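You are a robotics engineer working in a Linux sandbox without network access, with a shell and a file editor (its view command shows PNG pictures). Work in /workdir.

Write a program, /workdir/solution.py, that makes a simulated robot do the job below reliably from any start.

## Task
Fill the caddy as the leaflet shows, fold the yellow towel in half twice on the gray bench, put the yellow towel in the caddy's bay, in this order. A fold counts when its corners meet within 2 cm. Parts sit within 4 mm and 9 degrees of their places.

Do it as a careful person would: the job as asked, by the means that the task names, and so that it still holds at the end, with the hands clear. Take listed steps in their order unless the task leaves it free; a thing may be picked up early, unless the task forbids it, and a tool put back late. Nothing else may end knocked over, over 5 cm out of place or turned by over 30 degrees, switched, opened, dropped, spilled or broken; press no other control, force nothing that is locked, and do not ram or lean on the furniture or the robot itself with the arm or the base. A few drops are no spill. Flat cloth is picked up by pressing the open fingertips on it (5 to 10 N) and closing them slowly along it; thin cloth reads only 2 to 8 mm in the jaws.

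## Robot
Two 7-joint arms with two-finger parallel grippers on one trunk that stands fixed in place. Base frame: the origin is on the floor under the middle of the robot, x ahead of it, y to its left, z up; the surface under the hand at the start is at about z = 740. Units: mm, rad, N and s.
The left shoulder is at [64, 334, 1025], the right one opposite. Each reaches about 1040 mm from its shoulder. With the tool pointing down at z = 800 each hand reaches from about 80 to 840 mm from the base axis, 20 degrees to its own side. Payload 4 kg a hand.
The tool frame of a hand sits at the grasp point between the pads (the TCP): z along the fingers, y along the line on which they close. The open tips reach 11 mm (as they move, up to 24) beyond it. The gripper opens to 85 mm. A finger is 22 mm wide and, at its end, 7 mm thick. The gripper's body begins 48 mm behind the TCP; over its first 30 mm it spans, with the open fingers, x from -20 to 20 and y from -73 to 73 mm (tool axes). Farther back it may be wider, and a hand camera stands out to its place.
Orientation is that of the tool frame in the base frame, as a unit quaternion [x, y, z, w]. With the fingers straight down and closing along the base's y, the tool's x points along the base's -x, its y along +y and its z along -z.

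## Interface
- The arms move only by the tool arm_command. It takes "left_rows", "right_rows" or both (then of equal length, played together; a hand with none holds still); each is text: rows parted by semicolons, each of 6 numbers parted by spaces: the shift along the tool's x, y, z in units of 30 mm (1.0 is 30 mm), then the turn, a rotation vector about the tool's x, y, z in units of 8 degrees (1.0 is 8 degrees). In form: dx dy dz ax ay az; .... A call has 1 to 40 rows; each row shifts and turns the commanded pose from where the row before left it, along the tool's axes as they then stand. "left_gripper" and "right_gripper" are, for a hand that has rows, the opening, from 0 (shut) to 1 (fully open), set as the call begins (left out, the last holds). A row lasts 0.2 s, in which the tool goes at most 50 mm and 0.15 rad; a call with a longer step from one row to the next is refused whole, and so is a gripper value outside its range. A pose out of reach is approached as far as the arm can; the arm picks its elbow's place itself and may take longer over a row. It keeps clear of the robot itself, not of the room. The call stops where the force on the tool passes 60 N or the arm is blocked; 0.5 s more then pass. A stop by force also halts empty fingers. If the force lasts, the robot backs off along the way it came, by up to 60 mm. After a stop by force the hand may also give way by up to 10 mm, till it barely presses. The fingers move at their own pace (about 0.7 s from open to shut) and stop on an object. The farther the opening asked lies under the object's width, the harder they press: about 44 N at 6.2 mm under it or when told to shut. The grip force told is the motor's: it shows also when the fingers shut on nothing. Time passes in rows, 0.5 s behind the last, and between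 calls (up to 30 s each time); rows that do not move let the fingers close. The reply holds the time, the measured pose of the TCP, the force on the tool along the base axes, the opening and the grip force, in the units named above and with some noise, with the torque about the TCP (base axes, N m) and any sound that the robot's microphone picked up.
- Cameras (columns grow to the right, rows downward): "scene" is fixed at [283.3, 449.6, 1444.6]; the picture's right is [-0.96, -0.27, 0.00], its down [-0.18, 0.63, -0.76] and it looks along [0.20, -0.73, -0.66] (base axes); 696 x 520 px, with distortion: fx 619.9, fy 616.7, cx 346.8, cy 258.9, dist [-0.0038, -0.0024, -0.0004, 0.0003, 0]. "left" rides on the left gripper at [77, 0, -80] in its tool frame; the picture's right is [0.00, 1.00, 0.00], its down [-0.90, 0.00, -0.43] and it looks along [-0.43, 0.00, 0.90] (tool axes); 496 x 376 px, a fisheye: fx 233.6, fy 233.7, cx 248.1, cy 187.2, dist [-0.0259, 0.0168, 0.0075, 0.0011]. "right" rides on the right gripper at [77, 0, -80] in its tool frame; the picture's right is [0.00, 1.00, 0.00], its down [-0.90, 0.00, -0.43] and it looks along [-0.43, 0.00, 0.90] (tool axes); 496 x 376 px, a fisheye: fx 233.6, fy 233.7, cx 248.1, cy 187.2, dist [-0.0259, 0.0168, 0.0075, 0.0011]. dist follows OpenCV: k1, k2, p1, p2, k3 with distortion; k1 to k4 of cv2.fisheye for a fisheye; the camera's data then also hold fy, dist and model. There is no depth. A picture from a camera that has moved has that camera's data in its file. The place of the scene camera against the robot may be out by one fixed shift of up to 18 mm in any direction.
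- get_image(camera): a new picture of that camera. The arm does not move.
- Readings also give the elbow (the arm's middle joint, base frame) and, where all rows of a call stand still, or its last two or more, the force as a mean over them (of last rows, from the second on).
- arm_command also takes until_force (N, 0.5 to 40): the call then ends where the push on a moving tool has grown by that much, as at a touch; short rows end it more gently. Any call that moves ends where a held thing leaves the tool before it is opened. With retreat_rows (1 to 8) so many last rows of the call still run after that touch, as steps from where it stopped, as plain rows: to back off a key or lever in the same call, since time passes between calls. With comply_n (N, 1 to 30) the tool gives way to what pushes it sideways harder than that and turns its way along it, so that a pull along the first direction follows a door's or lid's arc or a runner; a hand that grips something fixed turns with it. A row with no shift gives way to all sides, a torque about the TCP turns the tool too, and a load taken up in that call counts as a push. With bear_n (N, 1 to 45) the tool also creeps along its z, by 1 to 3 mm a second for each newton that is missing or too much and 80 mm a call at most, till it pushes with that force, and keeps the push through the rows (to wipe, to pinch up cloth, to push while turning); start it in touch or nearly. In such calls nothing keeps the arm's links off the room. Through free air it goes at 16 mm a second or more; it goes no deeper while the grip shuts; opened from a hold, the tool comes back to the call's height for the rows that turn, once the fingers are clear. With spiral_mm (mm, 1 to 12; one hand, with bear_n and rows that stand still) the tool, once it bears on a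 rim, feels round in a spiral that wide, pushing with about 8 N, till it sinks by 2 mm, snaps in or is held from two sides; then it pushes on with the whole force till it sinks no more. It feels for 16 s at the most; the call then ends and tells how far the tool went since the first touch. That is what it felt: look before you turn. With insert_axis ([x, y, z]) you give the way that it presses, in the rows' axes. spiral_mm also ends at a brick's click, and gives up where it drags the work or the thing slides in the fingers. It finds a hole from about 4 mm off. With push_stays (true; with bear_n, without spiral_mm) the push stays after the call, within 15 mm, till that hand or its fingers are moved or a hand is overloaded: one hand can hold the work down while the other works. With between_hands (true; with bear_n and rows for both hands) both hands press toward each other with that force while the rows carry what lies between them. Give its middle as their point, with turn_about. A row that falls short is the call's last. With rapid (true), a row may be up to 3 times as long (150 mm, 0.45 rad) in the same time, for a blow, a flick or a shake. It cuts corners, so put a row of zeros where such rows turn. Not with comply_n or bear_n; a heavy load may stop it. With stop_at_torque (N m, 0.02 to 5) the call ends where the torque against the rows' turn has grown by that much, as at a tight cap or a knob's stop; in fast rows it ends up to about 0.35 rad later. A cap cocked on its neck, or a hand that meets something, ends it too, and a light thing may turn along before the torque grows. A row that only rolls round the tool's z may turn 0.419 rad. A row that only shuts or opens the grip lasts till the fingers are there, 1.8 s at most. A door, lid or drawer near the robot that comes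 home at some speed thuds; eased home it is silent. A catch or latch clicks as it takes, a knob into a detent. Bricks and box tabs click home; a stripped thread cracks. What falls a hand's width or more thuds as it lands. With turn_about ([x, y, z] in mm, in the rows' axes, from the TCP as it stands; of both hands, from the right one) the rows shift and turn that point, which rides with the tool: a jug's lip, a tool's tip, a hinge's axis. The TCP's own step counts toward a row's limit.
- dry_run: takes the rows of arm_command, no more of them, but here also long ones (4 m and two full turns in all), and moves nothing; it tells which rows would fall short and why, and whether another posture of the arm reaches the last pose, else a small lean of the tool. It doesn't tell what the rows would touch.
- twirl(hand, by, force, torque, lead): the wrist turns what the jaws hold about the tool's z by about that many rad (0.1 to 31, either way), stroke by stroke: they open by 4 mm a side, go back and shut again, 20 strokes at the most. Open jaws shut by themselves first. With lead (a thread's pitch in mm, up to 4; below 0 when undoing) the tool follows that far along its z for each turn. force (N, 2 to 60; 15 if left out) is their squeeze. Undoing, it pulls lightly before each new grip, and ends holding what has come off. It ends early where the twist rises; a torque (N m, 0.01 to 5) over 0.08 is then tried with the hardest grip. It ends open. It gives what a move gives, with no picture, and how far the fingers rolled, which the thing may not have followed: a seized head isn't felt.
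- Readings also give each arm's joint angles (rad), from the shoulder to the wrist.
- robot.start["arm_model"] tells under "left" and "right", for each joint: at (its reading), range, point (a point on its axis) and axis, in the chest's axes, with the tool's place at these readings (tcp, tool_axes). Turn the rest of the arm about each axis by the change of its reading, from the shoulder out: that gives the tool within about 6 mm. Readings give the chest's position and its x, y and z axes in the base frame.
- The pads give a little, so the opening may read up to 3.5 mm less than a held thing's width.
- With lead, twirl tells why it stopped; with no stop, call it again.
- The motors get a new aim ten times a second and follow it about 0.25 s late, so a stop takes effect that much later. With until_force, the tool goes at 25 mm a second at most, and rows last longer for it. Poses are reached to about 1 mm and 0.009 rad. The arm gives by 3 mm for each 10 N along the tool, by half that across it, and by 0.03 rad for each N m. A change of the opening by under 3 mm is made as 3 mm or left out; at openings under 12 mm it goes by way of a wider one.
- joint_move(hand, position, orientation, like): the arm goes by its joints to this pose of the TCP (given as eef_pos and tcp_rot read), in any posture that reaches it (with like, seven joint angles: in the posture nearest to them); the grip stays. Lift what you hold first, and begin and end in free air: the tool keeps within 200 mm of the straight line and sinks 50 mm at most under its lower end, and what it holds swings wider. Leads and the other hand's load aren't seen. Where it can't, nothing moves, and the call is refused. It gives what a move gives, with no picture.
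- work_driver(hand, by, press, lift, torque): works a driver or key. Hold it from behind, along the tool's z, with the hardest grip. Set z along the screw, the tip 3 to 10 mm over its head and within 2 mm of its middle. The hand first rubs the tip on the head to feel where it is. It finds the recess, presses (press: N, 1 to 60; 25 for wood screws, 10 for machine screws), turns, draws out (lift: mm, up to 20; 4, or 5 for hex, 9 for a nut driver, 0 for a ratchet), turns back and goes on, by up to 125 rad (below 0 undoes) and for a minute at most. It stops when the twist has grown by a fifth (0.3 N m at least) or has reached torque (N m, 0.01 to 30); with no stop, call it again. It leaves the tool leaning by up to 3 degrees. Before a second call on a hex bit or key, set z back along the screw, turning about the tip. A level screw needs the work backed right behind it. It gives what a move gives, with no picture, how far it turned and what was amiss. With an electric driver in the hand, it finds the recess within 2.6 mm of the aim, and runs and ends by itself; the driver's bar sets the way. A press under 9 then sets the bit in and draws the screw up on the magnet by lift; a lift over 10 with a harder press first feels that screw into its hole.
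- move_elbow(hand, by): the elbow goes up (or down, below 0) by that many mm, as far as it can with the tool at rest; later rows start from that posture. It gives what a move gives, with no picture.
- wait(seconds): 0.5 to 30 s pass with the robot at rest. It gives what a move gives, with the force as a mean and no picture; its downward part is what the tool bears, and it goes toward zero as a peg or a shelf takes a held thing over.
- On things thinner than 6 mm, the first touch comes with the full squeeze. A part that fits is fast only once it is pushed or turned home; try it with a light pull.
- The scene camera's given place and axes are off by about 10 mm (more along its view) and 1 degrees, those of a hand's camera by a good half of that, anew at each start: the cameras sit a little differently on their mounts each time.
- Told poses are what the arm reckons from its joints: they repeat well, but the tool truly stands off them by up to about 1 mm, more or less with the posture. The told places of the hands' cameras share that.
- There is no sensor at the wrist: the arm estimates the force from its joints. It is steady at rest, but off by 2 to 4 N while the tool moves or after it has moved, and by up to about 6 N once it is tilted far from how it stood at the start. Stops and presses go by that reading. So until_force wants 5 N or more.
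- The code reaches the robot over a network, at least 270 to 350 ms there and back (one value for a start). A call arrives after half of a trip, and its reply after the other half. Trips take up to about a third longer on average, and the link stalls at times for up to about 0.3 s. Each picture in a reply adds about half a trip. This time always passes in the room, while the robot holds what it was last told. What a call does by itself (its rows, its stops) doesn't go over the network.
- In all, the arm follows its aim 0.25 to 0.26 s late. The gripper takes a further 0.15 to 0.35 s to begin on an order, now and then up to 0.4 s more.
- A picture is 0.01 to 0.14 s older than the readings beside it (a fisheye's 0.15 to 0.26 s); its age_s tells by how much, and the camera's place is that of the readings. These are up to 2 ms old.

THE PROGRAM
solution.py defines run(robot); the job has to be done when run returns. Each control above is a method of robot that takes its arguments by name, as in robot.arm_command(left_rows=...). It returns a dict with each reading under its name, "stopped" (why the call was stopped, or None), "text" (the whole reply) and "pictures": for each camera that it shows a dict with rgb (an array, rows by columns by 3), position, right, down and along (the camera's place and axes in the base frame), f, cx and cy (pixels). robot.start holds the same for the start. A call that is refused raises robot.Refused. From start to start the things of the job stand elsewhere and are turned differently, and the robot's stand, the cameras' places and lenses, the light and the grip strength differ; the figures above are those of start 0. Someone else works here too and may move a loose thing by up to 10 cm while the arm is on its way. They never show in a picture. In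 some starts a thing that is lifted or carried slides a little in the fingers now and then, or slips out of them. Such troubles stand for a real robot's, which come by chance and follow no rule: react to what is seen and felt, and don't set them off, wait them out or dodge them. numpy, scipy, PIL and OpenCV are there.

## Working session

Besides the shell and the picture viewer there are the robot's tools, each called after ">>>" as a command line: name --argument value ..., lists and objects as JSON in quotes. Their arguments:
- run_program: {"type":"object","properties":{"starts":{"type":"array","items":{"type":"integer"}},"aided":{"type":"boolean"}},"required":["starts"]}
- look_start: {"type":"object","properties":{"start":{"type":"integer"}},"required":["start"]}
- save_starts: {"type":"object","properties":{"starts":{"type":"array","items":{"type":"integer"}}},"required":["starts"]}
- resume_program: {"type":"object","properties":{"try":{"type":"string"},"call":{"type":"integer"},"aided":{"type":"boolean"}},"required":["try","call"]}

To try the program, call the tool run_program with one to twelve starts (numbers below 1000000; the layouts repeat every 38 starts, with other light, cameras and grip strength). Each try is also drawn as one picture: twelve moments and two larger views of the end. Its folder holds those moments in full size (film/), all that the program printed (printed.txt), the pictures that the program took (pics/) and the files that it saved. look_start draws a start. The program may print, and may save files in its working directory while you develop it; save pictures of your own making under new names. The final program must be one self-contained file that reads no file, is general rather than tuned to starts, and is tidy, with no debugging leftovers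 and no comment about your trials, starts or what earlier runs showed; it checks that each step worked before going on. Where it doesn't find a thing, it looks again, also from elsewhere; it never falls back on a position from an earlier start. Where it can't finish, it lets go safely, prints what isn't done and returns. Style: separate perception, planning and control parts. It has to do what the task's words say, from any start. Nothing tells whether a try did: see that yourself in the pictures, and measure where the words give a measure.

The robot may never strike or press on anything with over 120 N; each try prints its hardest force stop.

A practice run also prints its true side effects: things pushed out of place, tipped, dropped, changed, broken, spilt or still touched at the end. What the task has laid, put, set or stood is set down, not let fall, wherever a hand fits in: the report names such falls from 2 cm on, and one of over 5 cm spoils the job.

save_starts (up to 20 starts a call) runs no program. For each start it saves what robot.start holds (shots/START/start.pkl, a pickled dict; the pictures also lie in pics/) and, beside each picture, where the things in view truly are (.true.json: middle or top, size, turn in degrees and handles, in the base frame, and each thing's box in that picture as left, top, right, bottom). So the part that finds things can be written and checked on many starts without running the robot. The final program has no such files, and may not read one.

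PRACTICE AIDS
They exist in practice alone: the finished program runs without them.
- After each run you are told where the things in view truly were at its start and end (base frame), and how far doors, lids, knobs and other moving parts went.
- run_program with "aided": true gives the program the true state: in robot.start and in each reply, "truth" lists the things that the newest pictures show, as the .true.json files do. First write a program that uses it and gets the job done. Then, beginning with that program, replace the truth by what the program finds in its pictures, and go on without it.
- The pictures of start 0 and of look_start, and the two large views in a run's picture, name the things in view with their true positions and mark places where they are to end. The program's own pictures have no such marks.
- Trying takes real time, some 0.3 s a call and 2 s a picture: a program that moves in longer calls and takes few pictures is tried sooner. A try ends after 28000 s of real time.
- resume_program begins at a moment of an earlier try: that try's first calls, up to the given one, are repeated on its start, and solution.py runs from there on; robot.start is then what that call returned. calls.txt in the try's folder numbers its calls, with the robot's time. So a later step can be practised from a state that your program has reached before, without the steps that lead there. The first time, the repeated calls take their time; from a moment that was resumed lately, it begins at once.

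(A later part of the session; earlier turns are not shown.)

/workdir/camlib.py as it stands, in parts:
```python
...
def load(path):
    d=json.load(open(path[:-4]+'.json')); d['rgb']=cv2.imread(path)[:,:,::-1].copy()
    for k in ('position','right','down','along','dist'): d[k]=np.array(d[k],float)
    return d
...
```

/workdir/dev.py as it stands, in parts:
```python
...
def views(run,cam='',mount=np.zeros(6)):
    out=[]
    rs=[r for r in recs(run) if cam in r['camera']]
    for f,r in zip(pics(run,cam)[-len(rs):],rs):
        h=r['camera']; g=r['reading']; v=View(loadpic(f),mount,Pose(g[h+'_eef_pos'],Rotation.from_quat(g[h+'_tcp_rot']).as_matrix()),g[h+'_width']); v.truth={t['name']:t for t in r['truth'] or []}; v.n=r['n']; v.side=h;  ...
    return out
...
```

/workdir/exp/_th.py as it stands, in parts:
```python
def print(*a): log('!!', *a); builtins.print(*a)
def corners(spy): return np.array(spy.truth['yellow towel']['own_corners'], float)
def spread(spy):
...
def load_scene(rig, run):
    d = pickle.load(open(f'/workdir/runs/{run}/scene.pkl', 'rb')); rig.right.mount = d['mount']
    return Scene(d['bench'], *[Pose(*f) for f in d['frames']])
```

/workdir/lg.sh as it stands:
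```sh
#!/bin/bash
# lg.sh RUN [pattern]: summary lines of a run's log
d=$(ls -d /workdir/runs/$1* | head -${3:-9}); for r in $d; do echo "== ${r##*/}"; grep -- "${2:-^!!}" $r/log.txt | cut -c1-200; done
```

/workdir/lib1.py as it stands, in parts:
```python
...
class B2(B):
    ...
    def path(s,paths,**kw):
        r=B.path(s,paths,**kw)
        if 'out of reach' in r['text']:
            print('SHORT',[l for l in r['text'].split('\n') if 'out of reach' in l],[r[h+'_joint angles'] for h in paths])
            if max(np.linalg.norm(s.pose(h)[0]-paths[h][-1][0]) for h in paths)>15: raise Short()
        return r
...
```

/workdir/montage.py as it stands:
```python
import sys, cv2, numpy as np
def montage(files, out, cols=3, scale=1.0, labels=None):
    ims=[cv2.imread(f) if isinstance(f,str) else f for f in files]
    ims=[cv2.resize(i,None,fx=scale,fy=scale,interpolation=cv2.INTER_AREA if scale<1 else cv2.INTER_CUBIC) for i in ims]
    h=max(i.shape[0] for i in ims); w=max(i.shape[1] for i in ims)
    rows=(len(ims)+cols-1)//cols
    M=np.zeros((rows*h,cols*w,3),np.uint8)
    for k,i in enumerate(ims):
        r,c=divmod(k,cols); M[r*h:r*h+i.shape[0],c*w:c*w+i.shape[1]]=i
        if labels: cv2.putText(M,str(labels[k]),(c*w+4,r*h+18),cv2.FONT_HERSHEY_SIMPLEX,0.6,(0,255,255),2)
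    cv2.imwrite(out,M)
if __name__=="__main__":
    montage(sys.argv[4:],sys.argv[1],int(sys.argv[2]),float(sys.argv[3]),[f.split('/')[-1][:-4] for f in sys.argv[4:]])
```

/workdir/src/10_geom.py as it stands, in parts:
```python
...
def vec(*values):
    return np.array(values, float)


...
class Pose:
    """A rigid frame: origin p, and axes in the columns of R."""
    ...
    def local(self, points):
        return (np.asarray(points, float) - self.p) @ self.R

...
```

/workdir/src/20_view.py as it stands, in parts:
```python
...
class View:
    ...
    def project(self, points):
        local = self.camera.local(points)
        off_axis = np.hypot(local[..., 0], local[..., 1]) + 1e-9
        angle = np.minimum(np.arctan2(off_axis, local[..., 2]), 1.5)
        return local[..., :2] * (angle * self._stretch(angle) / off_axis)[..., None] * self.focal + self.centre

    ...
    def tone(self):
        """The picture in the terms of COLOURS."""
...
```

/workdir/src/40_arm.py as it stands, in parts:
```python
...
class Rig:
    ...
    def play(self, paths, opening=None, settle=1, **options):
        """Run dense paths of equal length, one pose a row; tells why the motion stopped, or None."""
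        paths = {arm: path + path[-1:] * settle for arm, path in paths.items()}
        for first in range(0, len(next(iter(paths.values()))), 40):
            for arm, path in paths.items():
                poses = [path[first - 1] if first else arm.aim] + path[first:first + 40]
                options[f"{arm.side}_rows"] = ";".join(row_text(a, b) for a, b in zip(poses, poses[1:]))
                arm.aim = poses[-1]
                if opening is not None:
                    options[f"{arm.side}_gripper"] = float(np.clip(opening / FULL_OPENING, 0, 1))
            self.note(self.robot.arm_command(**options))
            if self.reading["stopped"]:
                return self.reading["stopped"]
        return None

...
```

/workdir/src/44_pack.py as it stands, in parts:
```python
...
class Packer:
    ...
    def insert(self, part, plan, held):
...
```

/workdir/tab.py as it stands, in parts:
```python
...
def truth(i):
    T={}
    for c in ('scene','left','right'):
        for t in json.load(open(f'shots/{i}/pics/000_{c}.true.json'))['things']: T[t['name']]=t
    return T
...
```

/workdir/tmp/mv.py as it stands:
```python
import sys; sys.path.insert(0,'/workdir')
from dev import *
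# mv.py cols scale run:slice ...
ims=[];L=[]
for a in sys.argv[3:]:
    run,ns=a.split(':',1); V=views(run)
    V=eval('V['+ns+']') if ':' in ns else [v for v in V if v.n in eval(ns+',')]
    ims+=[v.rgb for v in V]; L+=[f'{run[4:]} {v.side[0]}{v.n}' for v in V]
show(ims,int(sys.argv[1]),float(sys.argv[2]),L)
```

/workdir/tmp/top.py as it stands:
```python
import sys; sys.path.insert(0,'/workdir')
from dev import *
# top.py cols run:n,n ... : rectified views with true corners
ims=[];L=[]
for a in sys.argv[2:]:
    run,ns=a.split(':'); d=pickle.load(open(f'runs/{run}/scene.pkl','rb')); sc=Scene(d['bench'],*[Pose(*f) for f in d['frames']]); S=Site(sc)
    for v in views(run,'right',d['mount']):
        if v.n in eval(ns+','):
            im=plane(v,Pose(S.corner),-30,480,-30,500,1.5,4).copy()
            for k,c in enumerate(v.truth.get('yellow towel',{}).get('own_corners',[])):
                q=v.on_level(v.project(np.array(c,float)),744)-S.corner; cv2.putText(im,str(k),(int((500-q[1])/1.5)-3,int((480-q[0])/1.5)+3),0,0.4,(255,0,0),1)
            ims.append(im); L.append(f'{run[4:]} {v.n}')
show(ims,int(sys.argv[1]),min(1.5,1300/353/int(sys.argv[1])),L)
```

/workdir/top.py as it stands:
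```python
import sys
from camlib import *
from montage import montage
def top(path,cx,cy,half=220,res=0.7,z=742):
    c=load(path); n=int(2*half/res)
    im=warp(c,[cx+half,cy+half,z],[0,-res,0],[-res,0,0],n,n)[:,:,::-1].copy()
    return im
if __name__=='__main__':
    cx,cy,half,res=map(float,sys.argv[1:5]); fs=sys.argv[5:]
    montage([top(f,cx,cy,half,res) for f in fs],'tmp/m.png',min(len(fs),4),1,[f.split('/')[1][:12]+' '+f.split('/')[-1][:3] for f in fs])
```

>>> run_program --starts '[26,9,3,13]' --aided true

```text
start 26: the program ran to its end; ended at 546 s after 270 calls; force stops 0; side effects: none; picture: runs/045_start26/film.png
truly, at the start (base frame, mm): green caddy middle [486.0, -245.0, 755.0], turned -100.0 degrees; bamboo rib middle [583.0, -525.0, 776.0], turned -89.0 degrees; blue rib middle [626.0, -525.0, 776.0], turned -89.0 degrees; red rib middle [540.0, -526.0, 776.0], turned -89.0 degrees; slip jar middle [345.0, -688.0, 765.0], turned -81.0 degrees; texture roller middle [478.0, -640.0, 773.0], turned -114.0 degrees; round stamp middle [506.0, -720.0, 766.0], turned 131.0 degrees; square stamp middle [649.0, -384.0, 751.0], turned -172.0 degrees; slip brush middle [350.0, -489.0, 819.0], turned -89.0 degrees; yellow towel middle [494.0, -75.0, 764.0], its own corners [[465.0, -58.0, 741.0], [440.0, -6.0, 767.0], [536.0, -45.0, 742.0], [529.0, -178.0, 774.0]], 21% lying open; gray bench top [685.0, -220.0, 740.0], turned -90.0 degrees; caddy's bay top [540.0, -254.0, 746.0], turned -100.0 degrees; drying board middle [485.0, -527.0, 754.0], turned -89.0 degrees
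truly, at the end (base frame, mm): green caddy middle [486.0, -245.0, 755.0], turned -100.0 degrees; bamboo rib middle [361.0, -172.0, 773.0], turned -100.0 degrees; blue rib middle [401.0, -178.0, 773.0], turned -100.0 degrees; red rib middle [440.0, -186.0, 773.0], turned -100.0 degrees; slip jar middle [419.0, -255.0, 771.0], turned -20.0 degrees; texture roller middle [413.0, -318.0, 779.0], turned -64.0 degrees; round stamp middle [356.0, -241.0, 772.0], turned -162.0 degrees; square stamp middle [346.0, -303.0, 772.0], turned 170.0 degrees; slip brush middle [390.0, -281.0, 816.0], turned -48.0 degrees; yellow towel middle [533.0, 58.0, 755.0], its own corners [[635.0, 52.0, 758.0], [504.0, 131.0, 741.0], [459.0, 64.0, 741.0], [468.0, 42.0, 743.0]], 27% lying open; gray bench top [685.0, -220.0, 740.0], turned -90.0 degrees; caddy's bay top [540.0, -254.0, 746.0], turned -100.0 degrees; drying board middle [485.0, -527.0, 754.0], turned -89.0 degrees
slip brush: it does not stand in its hole
Not done: filling the caddy and folding the towel and laying it in the bay (the slip brush was not found).

start 9: the program ran to its end; ended at 625 s after 270 calls; force stops 0; side effects: none; picture: runs/045_start9/film.png
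truly, at the start (base frame, mm): green caddy middle [516.0, -207.0, 755.0], turned -80.0 degrees; bamboo rib middle [606.0, -515.0, 776.0], turned -91.0 degrees; blue rib middle [649.0, -516.0, 776.0], turned -91.0 degrees; red rib middle [563.0, -515.0, 776.0], turned -91.0 degrees; slip jar middle [550.0, -646.0, 758.0], turned 4.0 degrees; texture roller middle [377.0, -394.0, 750.0], turned -3.0 degrees; round stamp middle [425.0, -748.0, 766.0], turned -22.0 degrees; square stamp middle [434.0, -556.0, 775.0], turned 45.0 degrees; slip brush middle [374.0, -471.0, 819.0], turned -91.0 degrees; yellow towel middle [600.0, -42.0, 764.0], its own corners [[554.0, -84.0, 741.0], [513.0, -1.0, 757.0], [659.0, -23.0, 741.0], [675.0, -113.0, 746.0]], 23% lying open; gray bench top [685.0, -220.0, 740.0], turned -90.0 degrees; caddy's bay top [570.0, -197.0, 746.0], turned -80.0 degrees; drying board middle [508.0, -514.0, 754.0], turned -91.0 degrees; throwing kit leaflet middle [875.0, -238.0, 873.0], turned -84.0 degrees
truly, at the end (base frame, mm): green caddy middle [516.0, -207.0, 755.0], turned -80.0 degrees; bamboo rib middle [374.0, -180.0, 773.0], turned -79.0 degrees; blue rib middle [414.0, -173.0, 773.0], turned -79.0 degrees; red rib middle [453.0, -167.0, 773.0], turned -80.0 degrees; slip jar middle [456.0, -239.0, 771.0], turned -161.0 degrees; texture roller middle [380.0, -393.0, 750.0], turned -3.0 degrees; round stamp middle [425.0, -748.0, 766.0], turned -22.0 degrees; square stamp middle [434.0, -556.0, 775.0], turned 45.0 degrees; slip brush middle [374.0, -471.0, 819.0], turned -91.0 degrees; yellow towel middle [494.0, 88.0, 756.0], its own corners [[534.0, 155.0, 742.0], [639.0, 22.0, 754.0], [455.0, 127.0, 741.0], [399.0, 76.0, 742.0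]], 31% lying open; gray bench top [685.0, -220.0, 740.0], turned -90.0 degrees; caddy's bay top [570.0, -197.0, 746.0], turned -80.0 degrees; drying board middle [508.0, -514.0, 754.0], turned -91.0 degrees
texture roller: the right arm cannot reach a pose: it found no way there; nothing moved
texture roller: the right arm cannot reach a pose: it found no way there; nothing moved
texture roller: the right arm cannot reach a pose: it found no way there; nothing moved
texture roller: the right arm cannot reach a pose: it found no way there; nothing moved
texture roller: the right arm cannot reach a pose: it found no way there; nothing moved
texture roller: the right arm cannot reach a pose: it found no way there; nothing moved
texture roller: the right arm cannot reach a pose: it found no way there; nothing moved
texture roller: the right arm cannot reach a pose: it found no way there; nothing moved
Not done: filling the caddy and folding the towel and laying it in the bay (the texture roller could not be set in its hole).

start 3: the program ran to its end; ended at 1297 s after 577 calls; force stops 0; side effects: none; picture: runs/045_start3/film.png
truly, at the start (base frame, mm): green caddy middle [558.0, -109.0, 755.0], turned -107.0 degrees; bamboo rib middle [645.0, -424.0, 776.0], turned -89.0 degrees; blue rib middle [688.0, -423.0, 776.0], turned -89.0 degrees; red rib middle [602.0, -424.0, 776.0], turned -89.0 degrees; slip jar middle [354.0, -372.0, 765.0], turned 65.0 degrees; texture roller middle [427.0, -311.0, 773.0], turned 65.0 degrees; round stamp middle [635.0, -574.0, 766.0], turned -101.0 degrees; square stamp middle [462.0, -436.0, 775.0], turned -9.0 degrees; slip brush middle [412.0, -386.0, 819.0], turned -89.0 degrees; yellow towel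 middle [668.0, 41.0, 759.0], its own corners [[628.0, 36.0, 741.0], [579.0, 106.0, 757.0], [722.0, 20.0, 760.0], [740.0, -54.0, 771.0]], 26% lying open; gray bench top [735.0, -120.0, 740.0], turned -90.0 degrees; caddy's bay top [611.0, -125.0, 746.0], turned -107.0 degrees; drying board middle [547.0, -425.0, 754.0], turned -89.0 degrees
truly, at the end (base frame, mm): green caddy middle [558.0, -109.0, 755.0], turned -107.0 degrees; bamboo rib middle [443.0, -22.0, 773.0], turned -107.0 degrees; blue rib middle [483.0, -33.0, 773.0], turned -107.0 degrees; red rib middle [520.0, -43.0, 773.0], turned -107.0 degrees; slip jar middle [490.0, -111.0, 771.0], turned 120.0 degrees; texture roller middle [476.0, -171.0, 779.0], turned 78.0 degrees; round stamp middle [429.0, -87.0, 772.0], turned -47.0 degrees; square stamp middle [412.0, -147.0, 772.0], turned -18.0 degrees; slip brush middle [450.0, -132.0, 816.0], turned -53.0 degrees; yellow towel middle [537.0, 238.0, 742.0], its own corners [[376.0, 378.0, 741.0], [668.0, 401.0, 741.0], [685.0, 98.0, 741.0], [413.0, 71.0, 741.0]], 98% lying open; gray bench top [735.0, -120.0, 740.0], turned -90.0 degrees; caddy's bay top [611.0, -125.0, 746.0], turned -107.0 degrees
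towel: the fingers did not catch it
towel: the fingers did not catch it
towel: the fingers did not catch it
towel: the fingers did not catch it
towel: the fingers did not catch it
towel: the hands did not get it to its place: stopped in row 10 (right hand): the held thing left the tool; the commanded pose is now the measured one
towel: the hands did not get it to its place: stopped in row 4 (left hand): the held thing left the tool; the commanded pose is now the measured one
ENOUGH

start 13: the program ran to its end; ended at 1361 s after 608 calls; force stops 0; side effects: none; picture: runs/045_start13/film.png
truly, at the start (base frame, mm): green caddy middle [468.0, -142.0, 755.0], turned -96.0 degrees; bamboo rib middle [507.0, -459.0, 776.0], turned -87.0 degrees; blue rib middle [550.0, -456.0, 776.0], turned -87.0 degrees; red rib middle [464.0, -461.0, 776.0], turned -87.0 degrees; slip jar middle [387.0, -637.0, 765.0], turned -160.0 degrees; texture roller middle [451.0, -534.0, 782.0], turned 81.0 degrees; round stamp middle [347.0, -484.0, 775.0], turned 49.0 degrees; square stamp middle [298.0, -587.0, 766.0], turned 34.0 degrees; slip brush middle [272.0, -431.0, 819.0], turned -87.0 degrees; yellow towel middle [404.0, 46.0, 763.0], its own corners [[374.0, 42.0, 741.0], [319.0, 97.0, 764.0], [468.0, 55.0, 741.0], [474.0, -35.0, 743.0]], 23% lying open; gray bench top [585.0, -170.0, 740.0], turned -90.0 degrees; caddy's bay top [523.0, -148.0, 746.0], turned -96.0 degrees; drying board middle [409.0, -464.0, 754.0], turned -87.0 degrees; throwing kit leaflet middle [783.0, -175.0, 873.0], turned -83.0 degrees
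truly, at the end (base frame, mm): green caddy middle [468.0, -143.0, 755.0], turned -96.0 degrees; bamboo rib middle [340.0, -77.0, 773.0], turned -96.0 degrees; blue rib middle [380.0, -81.0, 773.0], turned -96.0 degrees; red rib middle [420.0, -85.0, 773.0], turned -96.0 degrees; slip jar middle [402.0, -157.0, 771.0], turned -85.0 degrees; texture roller middle [400.0, -219.0, 779.0], turned 128.0 degrees; round stamp middle [339.0, -146.0, 772.0], turned 108.0 degrees; square stamp middle [332.0, -208.0, 772.0], turned 85.0 degrees; slip brush middle [367.0, -186.0, 816.0], turned -36.0 degrees; yellow towel middle [516.0, 190.0, 746.0], its own corners [[424.0, 178.0, 741.0], [326.0, 140.0, 741.0], [613.0, 27.0, 752.0], [665.0, 268.0, 795.0]], 65% lying open; gray bench top [585.0, -170.0, 740.0], turned -90.0 degrees; caddy's bay top [523.0, -148.0, 746.0], turned -96.0 degrees
towel: its lowest corner could not be caught
towel: its lowest corner could not be caught
towel: the fingers did not catch it
ENOUGH
```

```bash
cd /workdir; ./lg.sh 045 | grep -v "tip\|pinch"
```

```text
== 045_start13
!!   look#11 area 0.20 cut 0 C [[94,18,1],[39,73,24],[188,31,1],[194,-59,3]]
!! STEP fetch #11 t27.2
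!!   look#14 area 0.19 cut 0 C [[94,18,1],[39,73,24],[188,31,1],[194,-59,3]]
!! FILLED #175 t317.1
!!   look#177 area 0.23 cut 0 C [[285,134,11],[301,89,50],[280,179,9],[154,142,1]]
!! STEP open_out #177 t320.4
!!   caught l w2.0 L340 corner1 [16,0,24] z [1140,1044,1194,1394]
!! towel: its lowest corner could not be caught
!!   look#222 area 0.24 cut 0 C [[196,136,1],[275,125,1],[146,130,1],[36,165,1]]
!! STEP open_out #222 t414.6
!! towel: its lowest corner could not be caught
!! STEP fetch #254 t485.0
!!   look#257 area 0.11 cut 0 C [[187,125,27],[165,100,1],[150,186,2],[266,185,31]]
!!   look#268 area 0.29 cut 0 C [[371,73,34],[276,7,10],[305,45,14],[228,189,1]]
!! STEP open_out #268 t523.1
!!   caught r w1.7 L325 corner1 [0,-19,60] z [1151,1072,1187,1404]
!!   caught l w2.0 L301 corner3 [22,14,19] z [1234,1385,1128,1072]
!!   look#301 area 0.43 cut 81 C [[159,183,19],[260,-4,7],[65,237,1],[287,408,7]]
!!   look#315 area 0.27 cut 0 C [[135,132,1],[41,78,1],[342,12,11],[293,284,21]]
!! STEP open_out #315 t643.1
!!   caught l w1.4 L355 corner3 [10,3,-31] z [1191,1387,1117,1035]
!!   caught r w11.2 L308 corner1 [22,7,24] z [1169,1067,1188,1392]
!!   look#350 area 0.35 cut 64 C [[123,183,14],[293,-8,8],[90,227,10],[292,391,67]]
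!!   look#362 area 0.33 cut 0 C [[129,151,1],[33,58,1],[338,4,7],[386,257,3]]
!! STEP open_out #362 t761.5
!!   caught l w1.4 L361 corner3 [7,-3,-35] z [1183,1381,1109,1030]
!!   caught r w10.9 L312 corner1 [15,5,8] z [1164,1072,1206,1392]
!!   look#408 area 0.32 cut 54 C [[122,172,15],[295,6,18],[102,216,7],[291,393,62]]
!!   look#420 area 0.37 cut 0 C [[139,144,1],[42,71,1],[300,14,25],[401,228,14]]
!! STEP open_out #420 t903.4
!!   caught l w1.7 L343 corner3 [20,0,-15] z [1195,1397,1121,1036]
!!   caught r w2.4 L298 corner1 [19,11,36] z [1185,1081,1186,1381]
!!   look#455 area 0.37 cut 52 C [[154,182,18],[283,4,18],[100,227,8],[291,397,53]]
!!   look#467 area 0.46 cut 0 C [[163,182,1],[37,97,1],[335,9,8],[369,265,4]]
!! STEP open_out #467 t1018.1
!!   caught l w2.0 L342 corner3 [34,-3,-1] z [1193,1384,1109,1024]
!!   caught r w3.7 L306 corner1 [8,-1,25] z [1181,1085,1192,1367]
!!   look#502 area 0.29 cut 52 C [[146,201,19],[301,28,1],[118,207,7],[287,414,40]]
!! towel: the fingers did not catch it
!!   look#517 area 0.38 cut 0 C [[141,205,14],[294,30,1],[127,209,13],[324,413,8]]
!! STEP open_out #517 t1135.8
!!   caught l w2.0 L336 corner3 [24,-1,-5] z [1209,1399,1179,1039]
!!   caught r w2.7 L294 corner1 [5,5,35] z [1175,1107,1200,1376]
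!!   look#549 area 0.29 cut 50 C [[152,180,11],[285,24,17],[104,218,11],[289,399,43]]
!!   look#562 area 0.32 cut 0 C [[142,122,1],[76,92,1],[336,1,1],[396,235,39]]
!! STEP open_out #562 t1244.3
!!   caught l w2.0 L338 corner3 [27,1,-4] z [1190,1394,1138,1038]
!!   caught r w9.9 L292 corner1 [18,7,13] z [1178,1090,1195,1373]
!!   look#596 area 0.27 cut 51 C [[157,181,12],[318,3,16],[112,202,7],[290,400,41]]
!!   look#608 area 0.37 cut 0 C [[144,154,1],[46,116,1],[333,3,12],[385,244,55]]
!! ENOUGH
!! END spread 366 t1359.9
== 045_start26
!!   look#11 area 0.21 cut 0 C [[171,2,1],[146,54,27],[242,15,2],[235,-118,34]]
!! STEP fetch #11 t26.9
!!   look#14 area 0.20 cut 0 C [[171,2,1],[146,54,27],[242,15,2],[235,-118,34]]
!! slip brush: it does not stand in its hole
!! Not done: filling the caddy and folding the towel and laying it in the bay (the slip brush was not found).
!! END spread 177 t546.1
== 045_start3
!!   look#11 area 0.24 cut 0 C [[290,-42,1],[241,28,17],[384,-58,20],[402,-132,31]]
!! STEP fetch #11 t27.5
!!   look#14 area 0.24 cut 0 C [[290,-42,1],[241,28,17],[384,-58,20],[402,-132,31]]
!! FILLED #175 t316.4
!!   look#177 area 0.31 cut 0 C [[247,103,2],[383,49,8],[183,162,1],[75,105,1]]
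!! STEP open_out #177 t319.8
!!   caught l w2.1 L321 corner1 [11,0,11] z [1221,1066,1103,1338]
!! SHORT ['right hand out of reach, approached as far as the arm can: row 1']
!! SHORT ['right hand out of reach, approached as far as the arm can: row 2 (row 2: joint 7 at its end (1 is at the shoulder); short by 10.0 mm and 0.0 rad)']
!!   caught r w2.1 L329 corner3 [22,3,30] z [1167,1384,1168,1045]
!!   look#215 area 0.49 cut 37 C [[120,176,3],[290,398,26],[92,203,1],[298,-11,6]]
!! towel: the fingers did not catch it
!!   look#230 area 0.46 cut 0 C [[110,184,6],[310,394,7],[88,212,5],[272,-8,4]]
!! STEP open_out #230 t452.9
!!   caught l w1.7 L368 corner1 [8,0,24] z [1110,1019,1186,1391]
!!   caught r w1.7 L305 corner3 [19,21,30] z [1196,1387,1133,1078]
!!   look#264 area 0.49 cut 40 C [[112,240,1],[290,392,12],[151,113,1],[285,0,22]]
!! towel: the fingers did not catch it
!! STEP fetch #277 t563.1
!!   look#279 area 0.46 cut 0 C [[110,247,1],[287,401,1],[132,136,1],[257,13,22]]
!! towel: the fingers did not catch it
!!   look#296 area 0.48 cut 0 C [[109,247,1],[287,401,1],[133,136,1],[259,11,9]]
!! STEP open_out #296 t601.8
!! towel: the fingers did not catch it
!! STEP fetch #309 t631.5
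!!   look#311 area 0.47 cut 0 C [[109,248,1],[287,401,1],[133,135,1],[260,10,9]]
!!   look#324 area 0.26 cut 0 C [[146,111,7],[154,164,2],[244,182,1],[341,51,1]]
!! STEP open_out #324 t671.5
!!   caught r w2.1 L307 corner2 [30,1,-9] z [1312,1257,1062,1098]
!!   caught l w1.7 L302 corner0 [37,7,31] z [1057,1183,1379,1216]
!!   look#359 area 0.52 cut 66 C [[286,421,7],[165,244,8],[327,-3,14],[158,175,1]]
!!   look#371 area 0.64 cut 0 C [[325,253,4],[195,299,6],[87,7,10],[309,-4,5]]
!! STEP open_out #371 t789.2
!! towel: the fingers did not catch it
!!   look#388 area 0.68 cut 0 C [[326,248,2],[194,298,6],[87,8,10],[301,-11,5]]
!! STEP open_out #388 t830.6
!! towel: the hands did not get it to its place: stopped in row 10 (right hand): the held thing left the tool; the commanded pose is now the measured one
!! STEP fetch #403 t870.3
!!   look#405 area 0.22 cut 0 C [[157,116,20],[163,127,5],[173,204,29],[178,35,1]]
!!   look#418 area 0.24 cut 0 C [[252,143,19],[94,179,2],[231,167,4],[329,90,1]]
!! STEP open_out #418 t911.0
!!   caught r w2.1 L289 corner3 [25,9,34] z [1188,1410,1181,1081]
!!   caught l w0.4 L284 corner1 [19,0,21] z [1160,1103,1229,1368]
!! towel: the hands did not get it to its place: stopped in row 4 (left hand): the held thing left the tool; the commanded pose is now the measured one
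!!   look#458 area 0.20 cut 0 C [[199,147,26],[100,224,1],[158,119,17],[284,160,17]]
!! STEP open_out #458 t1005.7
!!   caught r w1.7 L254 corner3 [23,-11,31] z [1175,1384,1330,1120]
!!   caught l w1.7 L237 corner1 [-23,-28,14] z [1343,1187,1182,1371]
!!   caught r w2.1 L277 corner3 [21,-1,7] z [1181,1434,1196,1102]
!!   look#506 area 0.38 cut 27 C [[206,103,1],[259,331,43],[155,226,1],[317,12,3]]
!!   look#518 area 0.53 cut 0 C [[107,168,13],[368,149,1],[306,-18,24],[73,-21,10]]
!! STEP open_out #518 t1147.4
!!   caught l w1.3 L397 corner1 [7,0,-10] z [1128,1009,1170,1403]
!!   caught r w1.7 L337 corner3 [25,6,5] z [1192,1391,1180,1041]
!!   look#552 area 0.45 cut 43 C [[118,174,1],[290,394,47],[95,177,1],[321,-8,1]]
!!   look#564 area 0.75 cut 0 C [[72,334,1],[362,309,5],[324,2,1],[41,25,8]]
!! STEP lay_anew #564 t1261.2
!!   look#577 area 0.80 cut 0 C [[34,295,1],[326,318,1],[343,15,1],[71,-12,1]]
!! ENOUGH
!! END spread 417 t1296.0
== 045_start9
!!   look#11 area 0.24 cut 0 C [[260,-48,1],[219,35,17],[365,13,1],[381,-77,6]]
!! STEP fetch #11 t26.6
!!   look#14 area 0.23 cut 0 C [[260,-48,1],[219,35,17],[365,13,1],[381,-77,6]]
!! texture roller: the right arm cannot reach a pose: it found no way there; nothing moved
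!! texture roller: the right arm cannot reach a pose: it found no way there; nothing moved
!! texture roller: the right arm cannot reach a pose: it found no way there; nothing moved
!! texture roller: the right arm cannot reach a pose: it found no way there; nothing moved
!! texture roller: the right arm cannot reach a pose: it found no way there; nothing moved
!! texture roller: the right arm cannot reach a pose: it found no way there; nothing moved
!! texture roller: the right arm cannot reach a pose: it found no way there; nothing moved
!! texture roller: the right arm cannot reach a pose: it found no way there; nothing moved
!! Not done: filling the caddy and folding the towel and laying it in the bay (the texture roller could not be set in its hole).
!! END spread 246 t625.0
```

```bash
cd /workdir; ./lg.sh 045_start13 "^!!   pinch\|^!!   tip\|^!!   look" | sed -n 5,60p | cut -c1-120; python3 tmp/top.py 4 045_start13:301,315,350,362,408,420,455,467
```

```text
!!   look#177 area 0.23 cut 0 C [[285,134,11],[301,89,50],[280,179,9],[154,142,1]]
!!   pinch r w2.4 at[176,129] corner 11
!!   tip [-13,-43,-334] true [-4,-43,-352]
!!   tip [-8,-54,-298] true [8,-63,-319]
!!   tip [-7,-55,-298] true [7,-66,-320]
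!!   look#222 area 0.24 cut 0 C [[196,136,1],[275,125,1],[146,130,1],[36,165,1]]
!!   pinch l w3.7 at[33,173] corner 6
!!   tip [-20,-93,-216] true [50,-16,-243]
!!   tip [-20,-94,-216] true [50,-15,-243]
!!   look#257 area 0.11 cut 0 C [[187,125,27],[165,100,1],[150,186,2],[266,185,31]]
!!   pinch r w3.1 at[165,164] corner 24
!!   look#268 area 0.29 cut 0 C [[371,73,34],[276,7,10],[305,45,14],[228,189,1]]
!!   pinch l w2.7 at[235,188] corner 5
!!   tip [27,36,-318] true [37,57,-336]
!!   tip [-17,32,-301] true [-30,54,-313]
!!   look#301 area 0.43 cut 81 C [[159,183,19],[260,-4,7],[65,237,1],[287,408,7]]
!!   pinch r w2.4 at[86,238] corner 15
!!   look#315 area 0.27 cut 0 C [[135,132,1],[41,78,1],[342,12,11],[293,284,21]]
!!   pinch r w2.4 at[63,98] corner 16
!!   tip [-12,29,-354] true [-23,62,-368]
!!   tip [-8,-49,-306] true [-6,-32,-330]
!!   look#350 area 0.35 cut 64 C [[123,183,14],[293,-8,8],[90,227,10],[292,391,67]]
!!   pinch r w2.4 at[110,230] corner 16
!!   look#362 area 0.33 cut 0 C [[129,151,1],[33,58,1],[338,4,7],[386,257,3]]
!!   pinch r w2.7 at[55,80] corner 18
!!   tip [-4,23,-357] true [-22,73,-368]
!!   tip [-12,38,-360] true [-22,64,-375]
!!   tip [15,-51,-309] true [11,-42,-332]
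!!   look#408 area 0.32 cut 54 C [[122,172,15],[295,6,18],[102,216,7],[291,393,62]]
!!   pinch r w2.4 at[122,219] corner 13
!!   look#420 area 0.37 cut 0 C [[139,144,1],[42,71,1],[300,14,25],[401,228,14]]
!!   pinch r w2.4 at[69,86] corner 19
!!   tip [27,51,-339] true [30,74,-358]
!!   tip [-5,-62,-295] true [-6,-39,-313]
!!   look#455 area 0.37 cut 52 C [[154,182,18],[283,4,18],[100,227,8],[291,397,53]]
!!   pinch r w2.0 at[121,232] corner 16
!!   look#467 area 0.46 cut 0 C [[163,182,1],[37,97,1],[335,9,8],[369,265,4]]
!!   pinch r w2.4 at[61,117] corner 19
!!   tip [34,29,-339] true [45,46,-370]
!!   tip [-47,-37,-303] true [-36,-28,-325]
!!   look#502 area 0.29 cut 52 C [[146,201,19],[301,28,1],[118,207,7],[287,414,40]]
!!   look#517 area 0.38 cut 0 C [[141,205,14],[294,30,1],[127,209,13],[324,413,8]]
!!   pinch r w8.2 at[310,39] corner 10
!!   tip [31,7,-333] true [33,22,-355]
!!   tip [-11,-97,-283] true [2,-66,-293]
!!   look#549 area 0.29 cut 50 C [[152,180,11],[285,24,17],[104,218,11],[289,399,43]]
!!   pinch r w2.0 at[124,223] corner 17
!!   look#562 area 0.32 cut 0 C [[142,122,1],[76,92,1],[336,1,1],[396,235,39]]
!!   pinch r w2.4 at[85,98] corner 5
!!   tip [48,15,-333] true [56,31,-357]
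!!   tip [15,-57,-288] true [10,-39,-307]
!!   look#596 area 0.27 cut 51 C [[157,181,12],[318,3,16],[112,202,7],[290,400,41]]
!!   pinch r w2.0 at[133,207] corner 17
!!   look#608 area 0.37 cut 0 C [[144,154,1],[46,116,1],[333,3,12],[385,244,55]]
```

View /workdir/tmp/m.png

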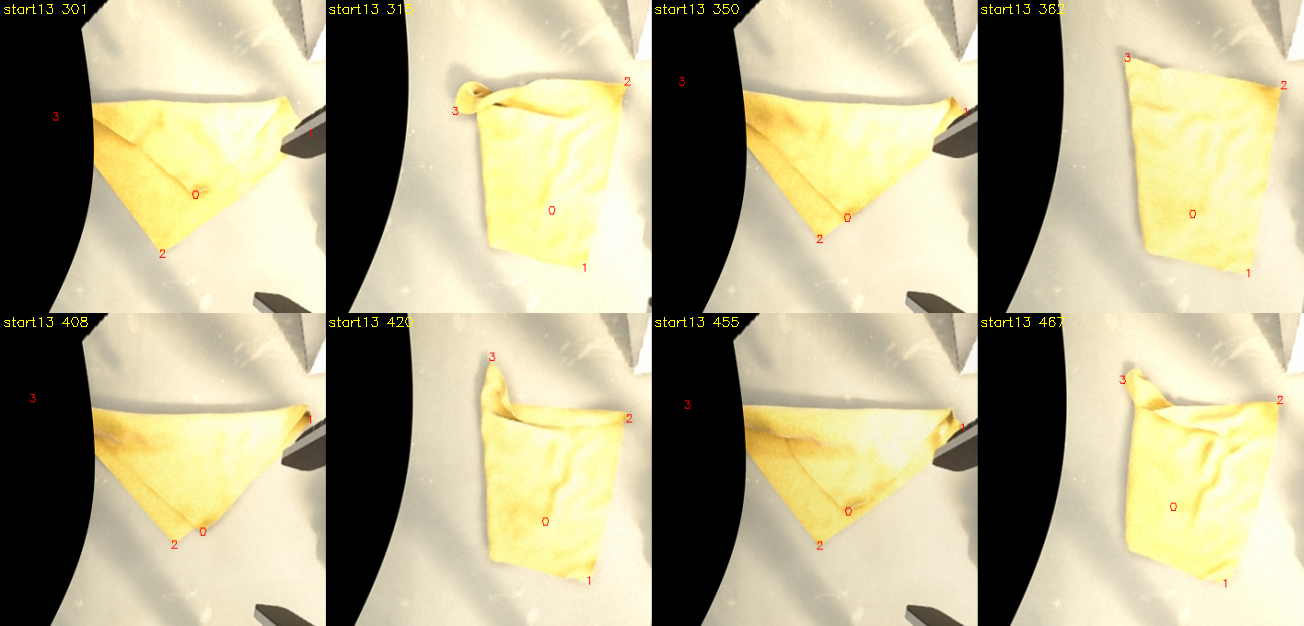

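```bash
cd /workdir; f() { sed 's/ q\[[^]]*\]//g; s/ r[0-9]* / /; s/_gripper//g; s/arm_c //' | cut -c1-150; }; awk '/#20[0-9] |#21[0-4] /' runs/045_start13/log.txt | f; echo; awk '/#21[6-9] |#22[0-3] |#26[89] |#27[0-1] |#28[3-9] /' runs/045_start3/log.txt | f;  python3 tmp/top.py 4 045_start3:215,230,264,279,371,388,564,577
```

```text
  #200 t368.9 r[ 468.7  -44.2 1141.3] F[-2.7  2.2 -0.6] w84.7/0 {'right': 1.0} 
#201 img right
  #202 t371.9 r[ 509.4   84.  1098.2] F[-1.5  0.6 -0.1] w84.7/0  
  #203 t374.3 r[ 509.5   83.7 1098.4] F[-1.4  0.5 -0.1] w0.0/16 {'right': 0.0} 
  #204 t375.8 r[ 487.6    3.  1098.7] F[-0.8  2.5 -2.3] w83.0/0 {'right': 1.0} 
  #205 t377.7 r[ 550.9  -66.  1140.6] F[-1.4  2.5 -1.2] w85.3/0 {'right': 1.0} 
#206 img right
  #207 t380.3 r[ 387.   -22.4 1141.7] F[-1.5  0.6 -2.3] w85.3/0 {'right': 1.0} 
#208 img right
  #209 t382.4 r[ 468.7  -44.1 1141.7] F[-1.2  2.8 -2. ] w85.3/0 {'right': 1.0} 
#210 img right
  #211 t385.4 r[ 509.9   82.8 1098.7] F[-2.   1.6 -1.9] w85.3/0  
  #212 t387.6 r[ 510.    82.4 1099. ] F[-1.8  1.6 -1.8] w0.0/15 {'right': 0.0} 
  #213 t389.1 r[ 489.3    2.1 1099.3] F[-1.9  2.3 -1. ] w84.7/0 {'right': 1.0} 
  #214 t390.6 r[ 489.4    2.  1099.3] F[-2.   2.  -1.2] w59.8/0 {'right': 0.71} 

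  #216 t423.5 r[448.5 286.3 863.5] F[ 0.3 -1.3 -0.2] w27.9/0 {'right': 0.33} 
  #217 t424.8 r[448.8 288.  817. ] F[ 1.1 -1.5 -0.4] w27.9/0  
  #218 t427.6 r[448.  288.  771.6] F[ 1.  -1.9 -0.8] w27.9/0 {'until_force': 10} 
  #219 t429.7 r[449.2 288.9 764.7] F[-0.2 -1.6  6.6] w27.9/1 {'bear_n': 7} 
  #220 t431.6 r[450.5 289.  765.6] F[ 1.9 -0.2  6.7] w0.0/23 {'bear_n': 7, 'right': 0.0} 
  #221 t433.5 l[631.6 469.4 776.9] F[0.2 0.2 1.2] w27.9/0 r[450.6 288.9 766.1] F[1.8 0.  0. ] w27.9/0 {'left': 0.33, 'right': 0.33} 
  #222 t435.7 l[631.3 470.  872.1] F[0.1 0.5 0.2] w27.9/0 r[447.1 287.1 853.7] F[ 0.3 -1.  -1. ] w27.9/0  
  #223 t437.4 l[631.5 470.  872.2] F[0.2 0.4 0.4] w60.1/0 {'left': 0.71} 
  #268 t543.5 r[469.2 324.5 766.3] F[ 0.6 -2.9  5.7] w28.3/1 {'bear_n': 7} 
  #269 t545.4 r[469.7 325.3 766.5] F[-0.4 -1.1  6.4] w0.0/22 {'bear_n': 7, 'right': 0.0} 
  #270 t547.4 l[632.3 466.6 776.6] F[-0.2 -0.1  0.9] w27.5/0 r[469.6 325.2 766.8] F[-0.1 -1.3 -0.2] w27.9/0 {'left': 0.33, 'right': 0.33} 
  #271 t549.8 l[632.4 466.8 871.5] F[0.  0.2 0.1] w27.5/0 r[464.2 319.5 853.6] F[ 1.  -1.7  0.1] w27.9/0  
  #283 t577.4 r[605.6 116.5 765.4] F[-0.2 -1.5  7.1] w31.9/1 {'bear_n': 7} 
  #284 t579.7 r[607.2 116.2 766. ] F[ 0.5 -2.4  7.3] w0.0/24 {'bear_n': 7, 'right': 0.0} 
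  #285 t581.7 r[607.  116.4 765.8] F[0.3 0.6 1.7] w31.9/0 {'right': 0.38} 
  #286 t584.0 r[605.7 114.5 855.4] F[ 2.  -1.4  0.4] w31.9/0  
  #287 t585.0 l[ 463.   582.8 1014.2] F[-0.2  0.8  0.3] w60.9/0 {'left': 0.71} 
  #288 t587.2 l[ 462.9  582.7 1109.8] F[ 0.9 -0.3 -0.9] w60.9/0  
  #289 t588.9 l[ 461.6  583.1 1014.3] F[ 1.2  1.2 -0.2] w60.9/0  
```

View /workdir/tmp/m.png

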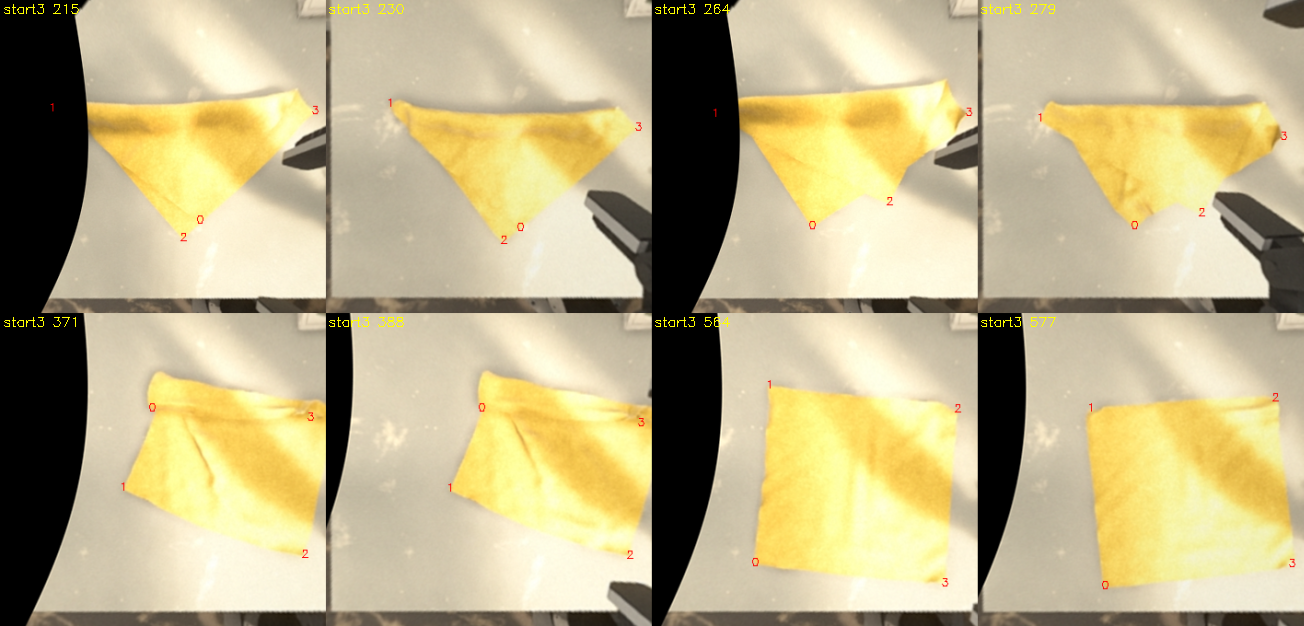

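```bash
cd /workdir; cat > tmp/a.py <<'EOF'
import sys; sys.path.insert(0,'/workdir')
from dev import *
I=lambda a: str(np.round(a).astype(int).tolist()).replace(', ',',')
T=pickle.load(open('runs/045_start13/trace.pkl','rb'))
for t in T:
    if t['n'] in (200,202,203,204,209,211,212):
        P=Pose(t['right'][0],Rotation.from_quat(t['right'][1]).as_matrix()); C=t['C']; print(t['n'],I(P.local(C[C[:,2].argmin()])),t['right'][2])
T=pickle.load(open('runs/045_start3/trace.pkl','rb'))
for t in T:
    if t['n'] in (218,219,220,221,267,268,269,270,283,284,285):
        P=Pose(t['right'][0],Rotation.from_quat(t['right'][1]).as_matrix()); C=t['C']; L=P.local(C); print(t['n'],I(L[np.linalg.norm(L,axis=1).argsort()[:2]]),t['right'][2], P.R[:,2].round(3).tolist(), P.R[:,1].round(2).tolist())
for run,ns in (('045_start13',(315,362)),('045_start3',(577,))):
  d=pickle.load(open(f'runs/{run}/scene.pkl','rb'))
  for v in views(run,'right',d['mount']):
    if v.n in ns:
        C=np.array(v.truth['yellow towel']['own_corners'],float); a,b=(C[2],C[1]) if '13' in run else (C[2],C[3]); m=(a+b)/2
        for s in (0.25,0.5,0.8):
            P=np.array([a+(b-a)*s+vec(0,k,0) for k in (-25,-10,10,25,60)]); P[:,2]=742
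            q=v.project(P).round().astype(int)
            print(v.n,np.c_[v.rgb[q[:,1],q[:,0]],100*v.tone[q[:,1],q[:,0],1]].round().astype(int).tolist())
EOF
python3 tmp/a.py; python3 tmp/mv.py 3 0.85 045_start13:197,199,201,236,238,240 | tail -1; grep -n "img" runs/045_start13/log.txt | awk -F'#' '{print $2}' | awk '$1>225 && $1<255' | tr '\n' ' '
```

```text
200 [54,-23,137] 84.7
202 [23,-17,3] 84.7
203 [26,-23,27] 0.0
204 [19,-17,101] 83.0
209 [55,-22,136] 85.3
211 [25,-16,5] 85.3
212 [28,-21,26] 0.0
218 [[-13,-9,30],[-11,30,29]] 27.9 [0.065, 0.01, -0.998] [0.68, -0.73, 0.04]
219 [[-13,-8,23],[-11,30,22]] 27.9 [0.065, 0.015, -0.998] [0.68, -0.73, 0.03]
220 [[-10,15,15],[-7,0,25]] 0.0 [0.061, 0.013, -0.998] [0.68, -0.73, 0.03]
221 [[-9,-14,24],[-13,27,21]] 27.9 [0.061, 0.013, -0.998] [0.68, -0.73, 0.03]
267 [[-15,-8,29],[-63,115,18]] 27.9 [0.11, 0.115, -0.987] [0.63, -0.78, -0.02]
268 [[-14,-8,24],[-64,115,13]] 28.3 [0.112, 0.113, -0.987] [0.62, -0.78, -0.02]
269 [[-9,-1,25],[-66,85,13]] 0.0 [0.117, 0.119, -0.986] [0.62, -0.78, -0.02]
270 [[-13,-9,24],[-65,85,13]] 27.9 [0.117, 0.119, -0.986] [0.62, -0.78, -0.02]
283 [[-3,20,24],[-140,-90,24]] 31.9 [0.006, 0.002, -1.0] [-0.09, -1.0, -0.0]
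284 [[-3,2,25],[-141,-90,24]] 0.0 [0.006, -0.0, -1.0] [-0.09, -1.0, -0.0]
285 [[-3,20,24],[-141,-90,24]] 31.9 [0.006, -0.0, -1.0] [-0.09, -1.0, -0.0]
315 [[255, 251, 216, -1], [253, 253, 222, 1], [255, 255, 187, -17], [255, 252, 203, -8], [251, 251, 173, -21]]
315 [[255, 255, 233, 4], [254, 255, 238, 6], [255, 255, 193, -13], [255, 254, 216, -3], [255, 255, 222, 0]]
315 [[254, 253, 241, 9], [255, 255, 226, 2], [254, 255, 170, -25], [255, 255, 177, -23], [255, 255, 167, -28]]
362 [[234, 220, 189, -2], [243, 227, 191, -3], [252, 249, 170, -23], [254, 251, 170, -24], [255, 248, 160, -29]]
362 [[243, 231, 201, 0], [251, 240, 213, 1], [255, 250, 170, -23], [252, 249, 192, -12], [255, 250, 206, -6]]
362 [[255, 249, 226, 4], [252, 243, 218, 3], [255, 252, 173, -23], [255, 248, 158, -30], [254, 250, 171, -24]]
577 [[233, 218, 187, -1], [237, 226, 195, 0], [246, 244, 168, -23], [246, 242, 164, -24], [246, 229, 127, -43]]
577 [[231, 218, 186, -2], [226, 211, 182, -1], [237, 198, 85, -67], [230, 189, 76, -72], [229, 185, 73, -75]]
577 [[184, 173, 147, -1], [202, 186, 153, -6], [243, 226, 122, -46], [242, 241, 168, -21], [242, 239, 172, -18]]
232 img right 234 img right 236 img right 241 img right 243 img right 245 img right 
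```

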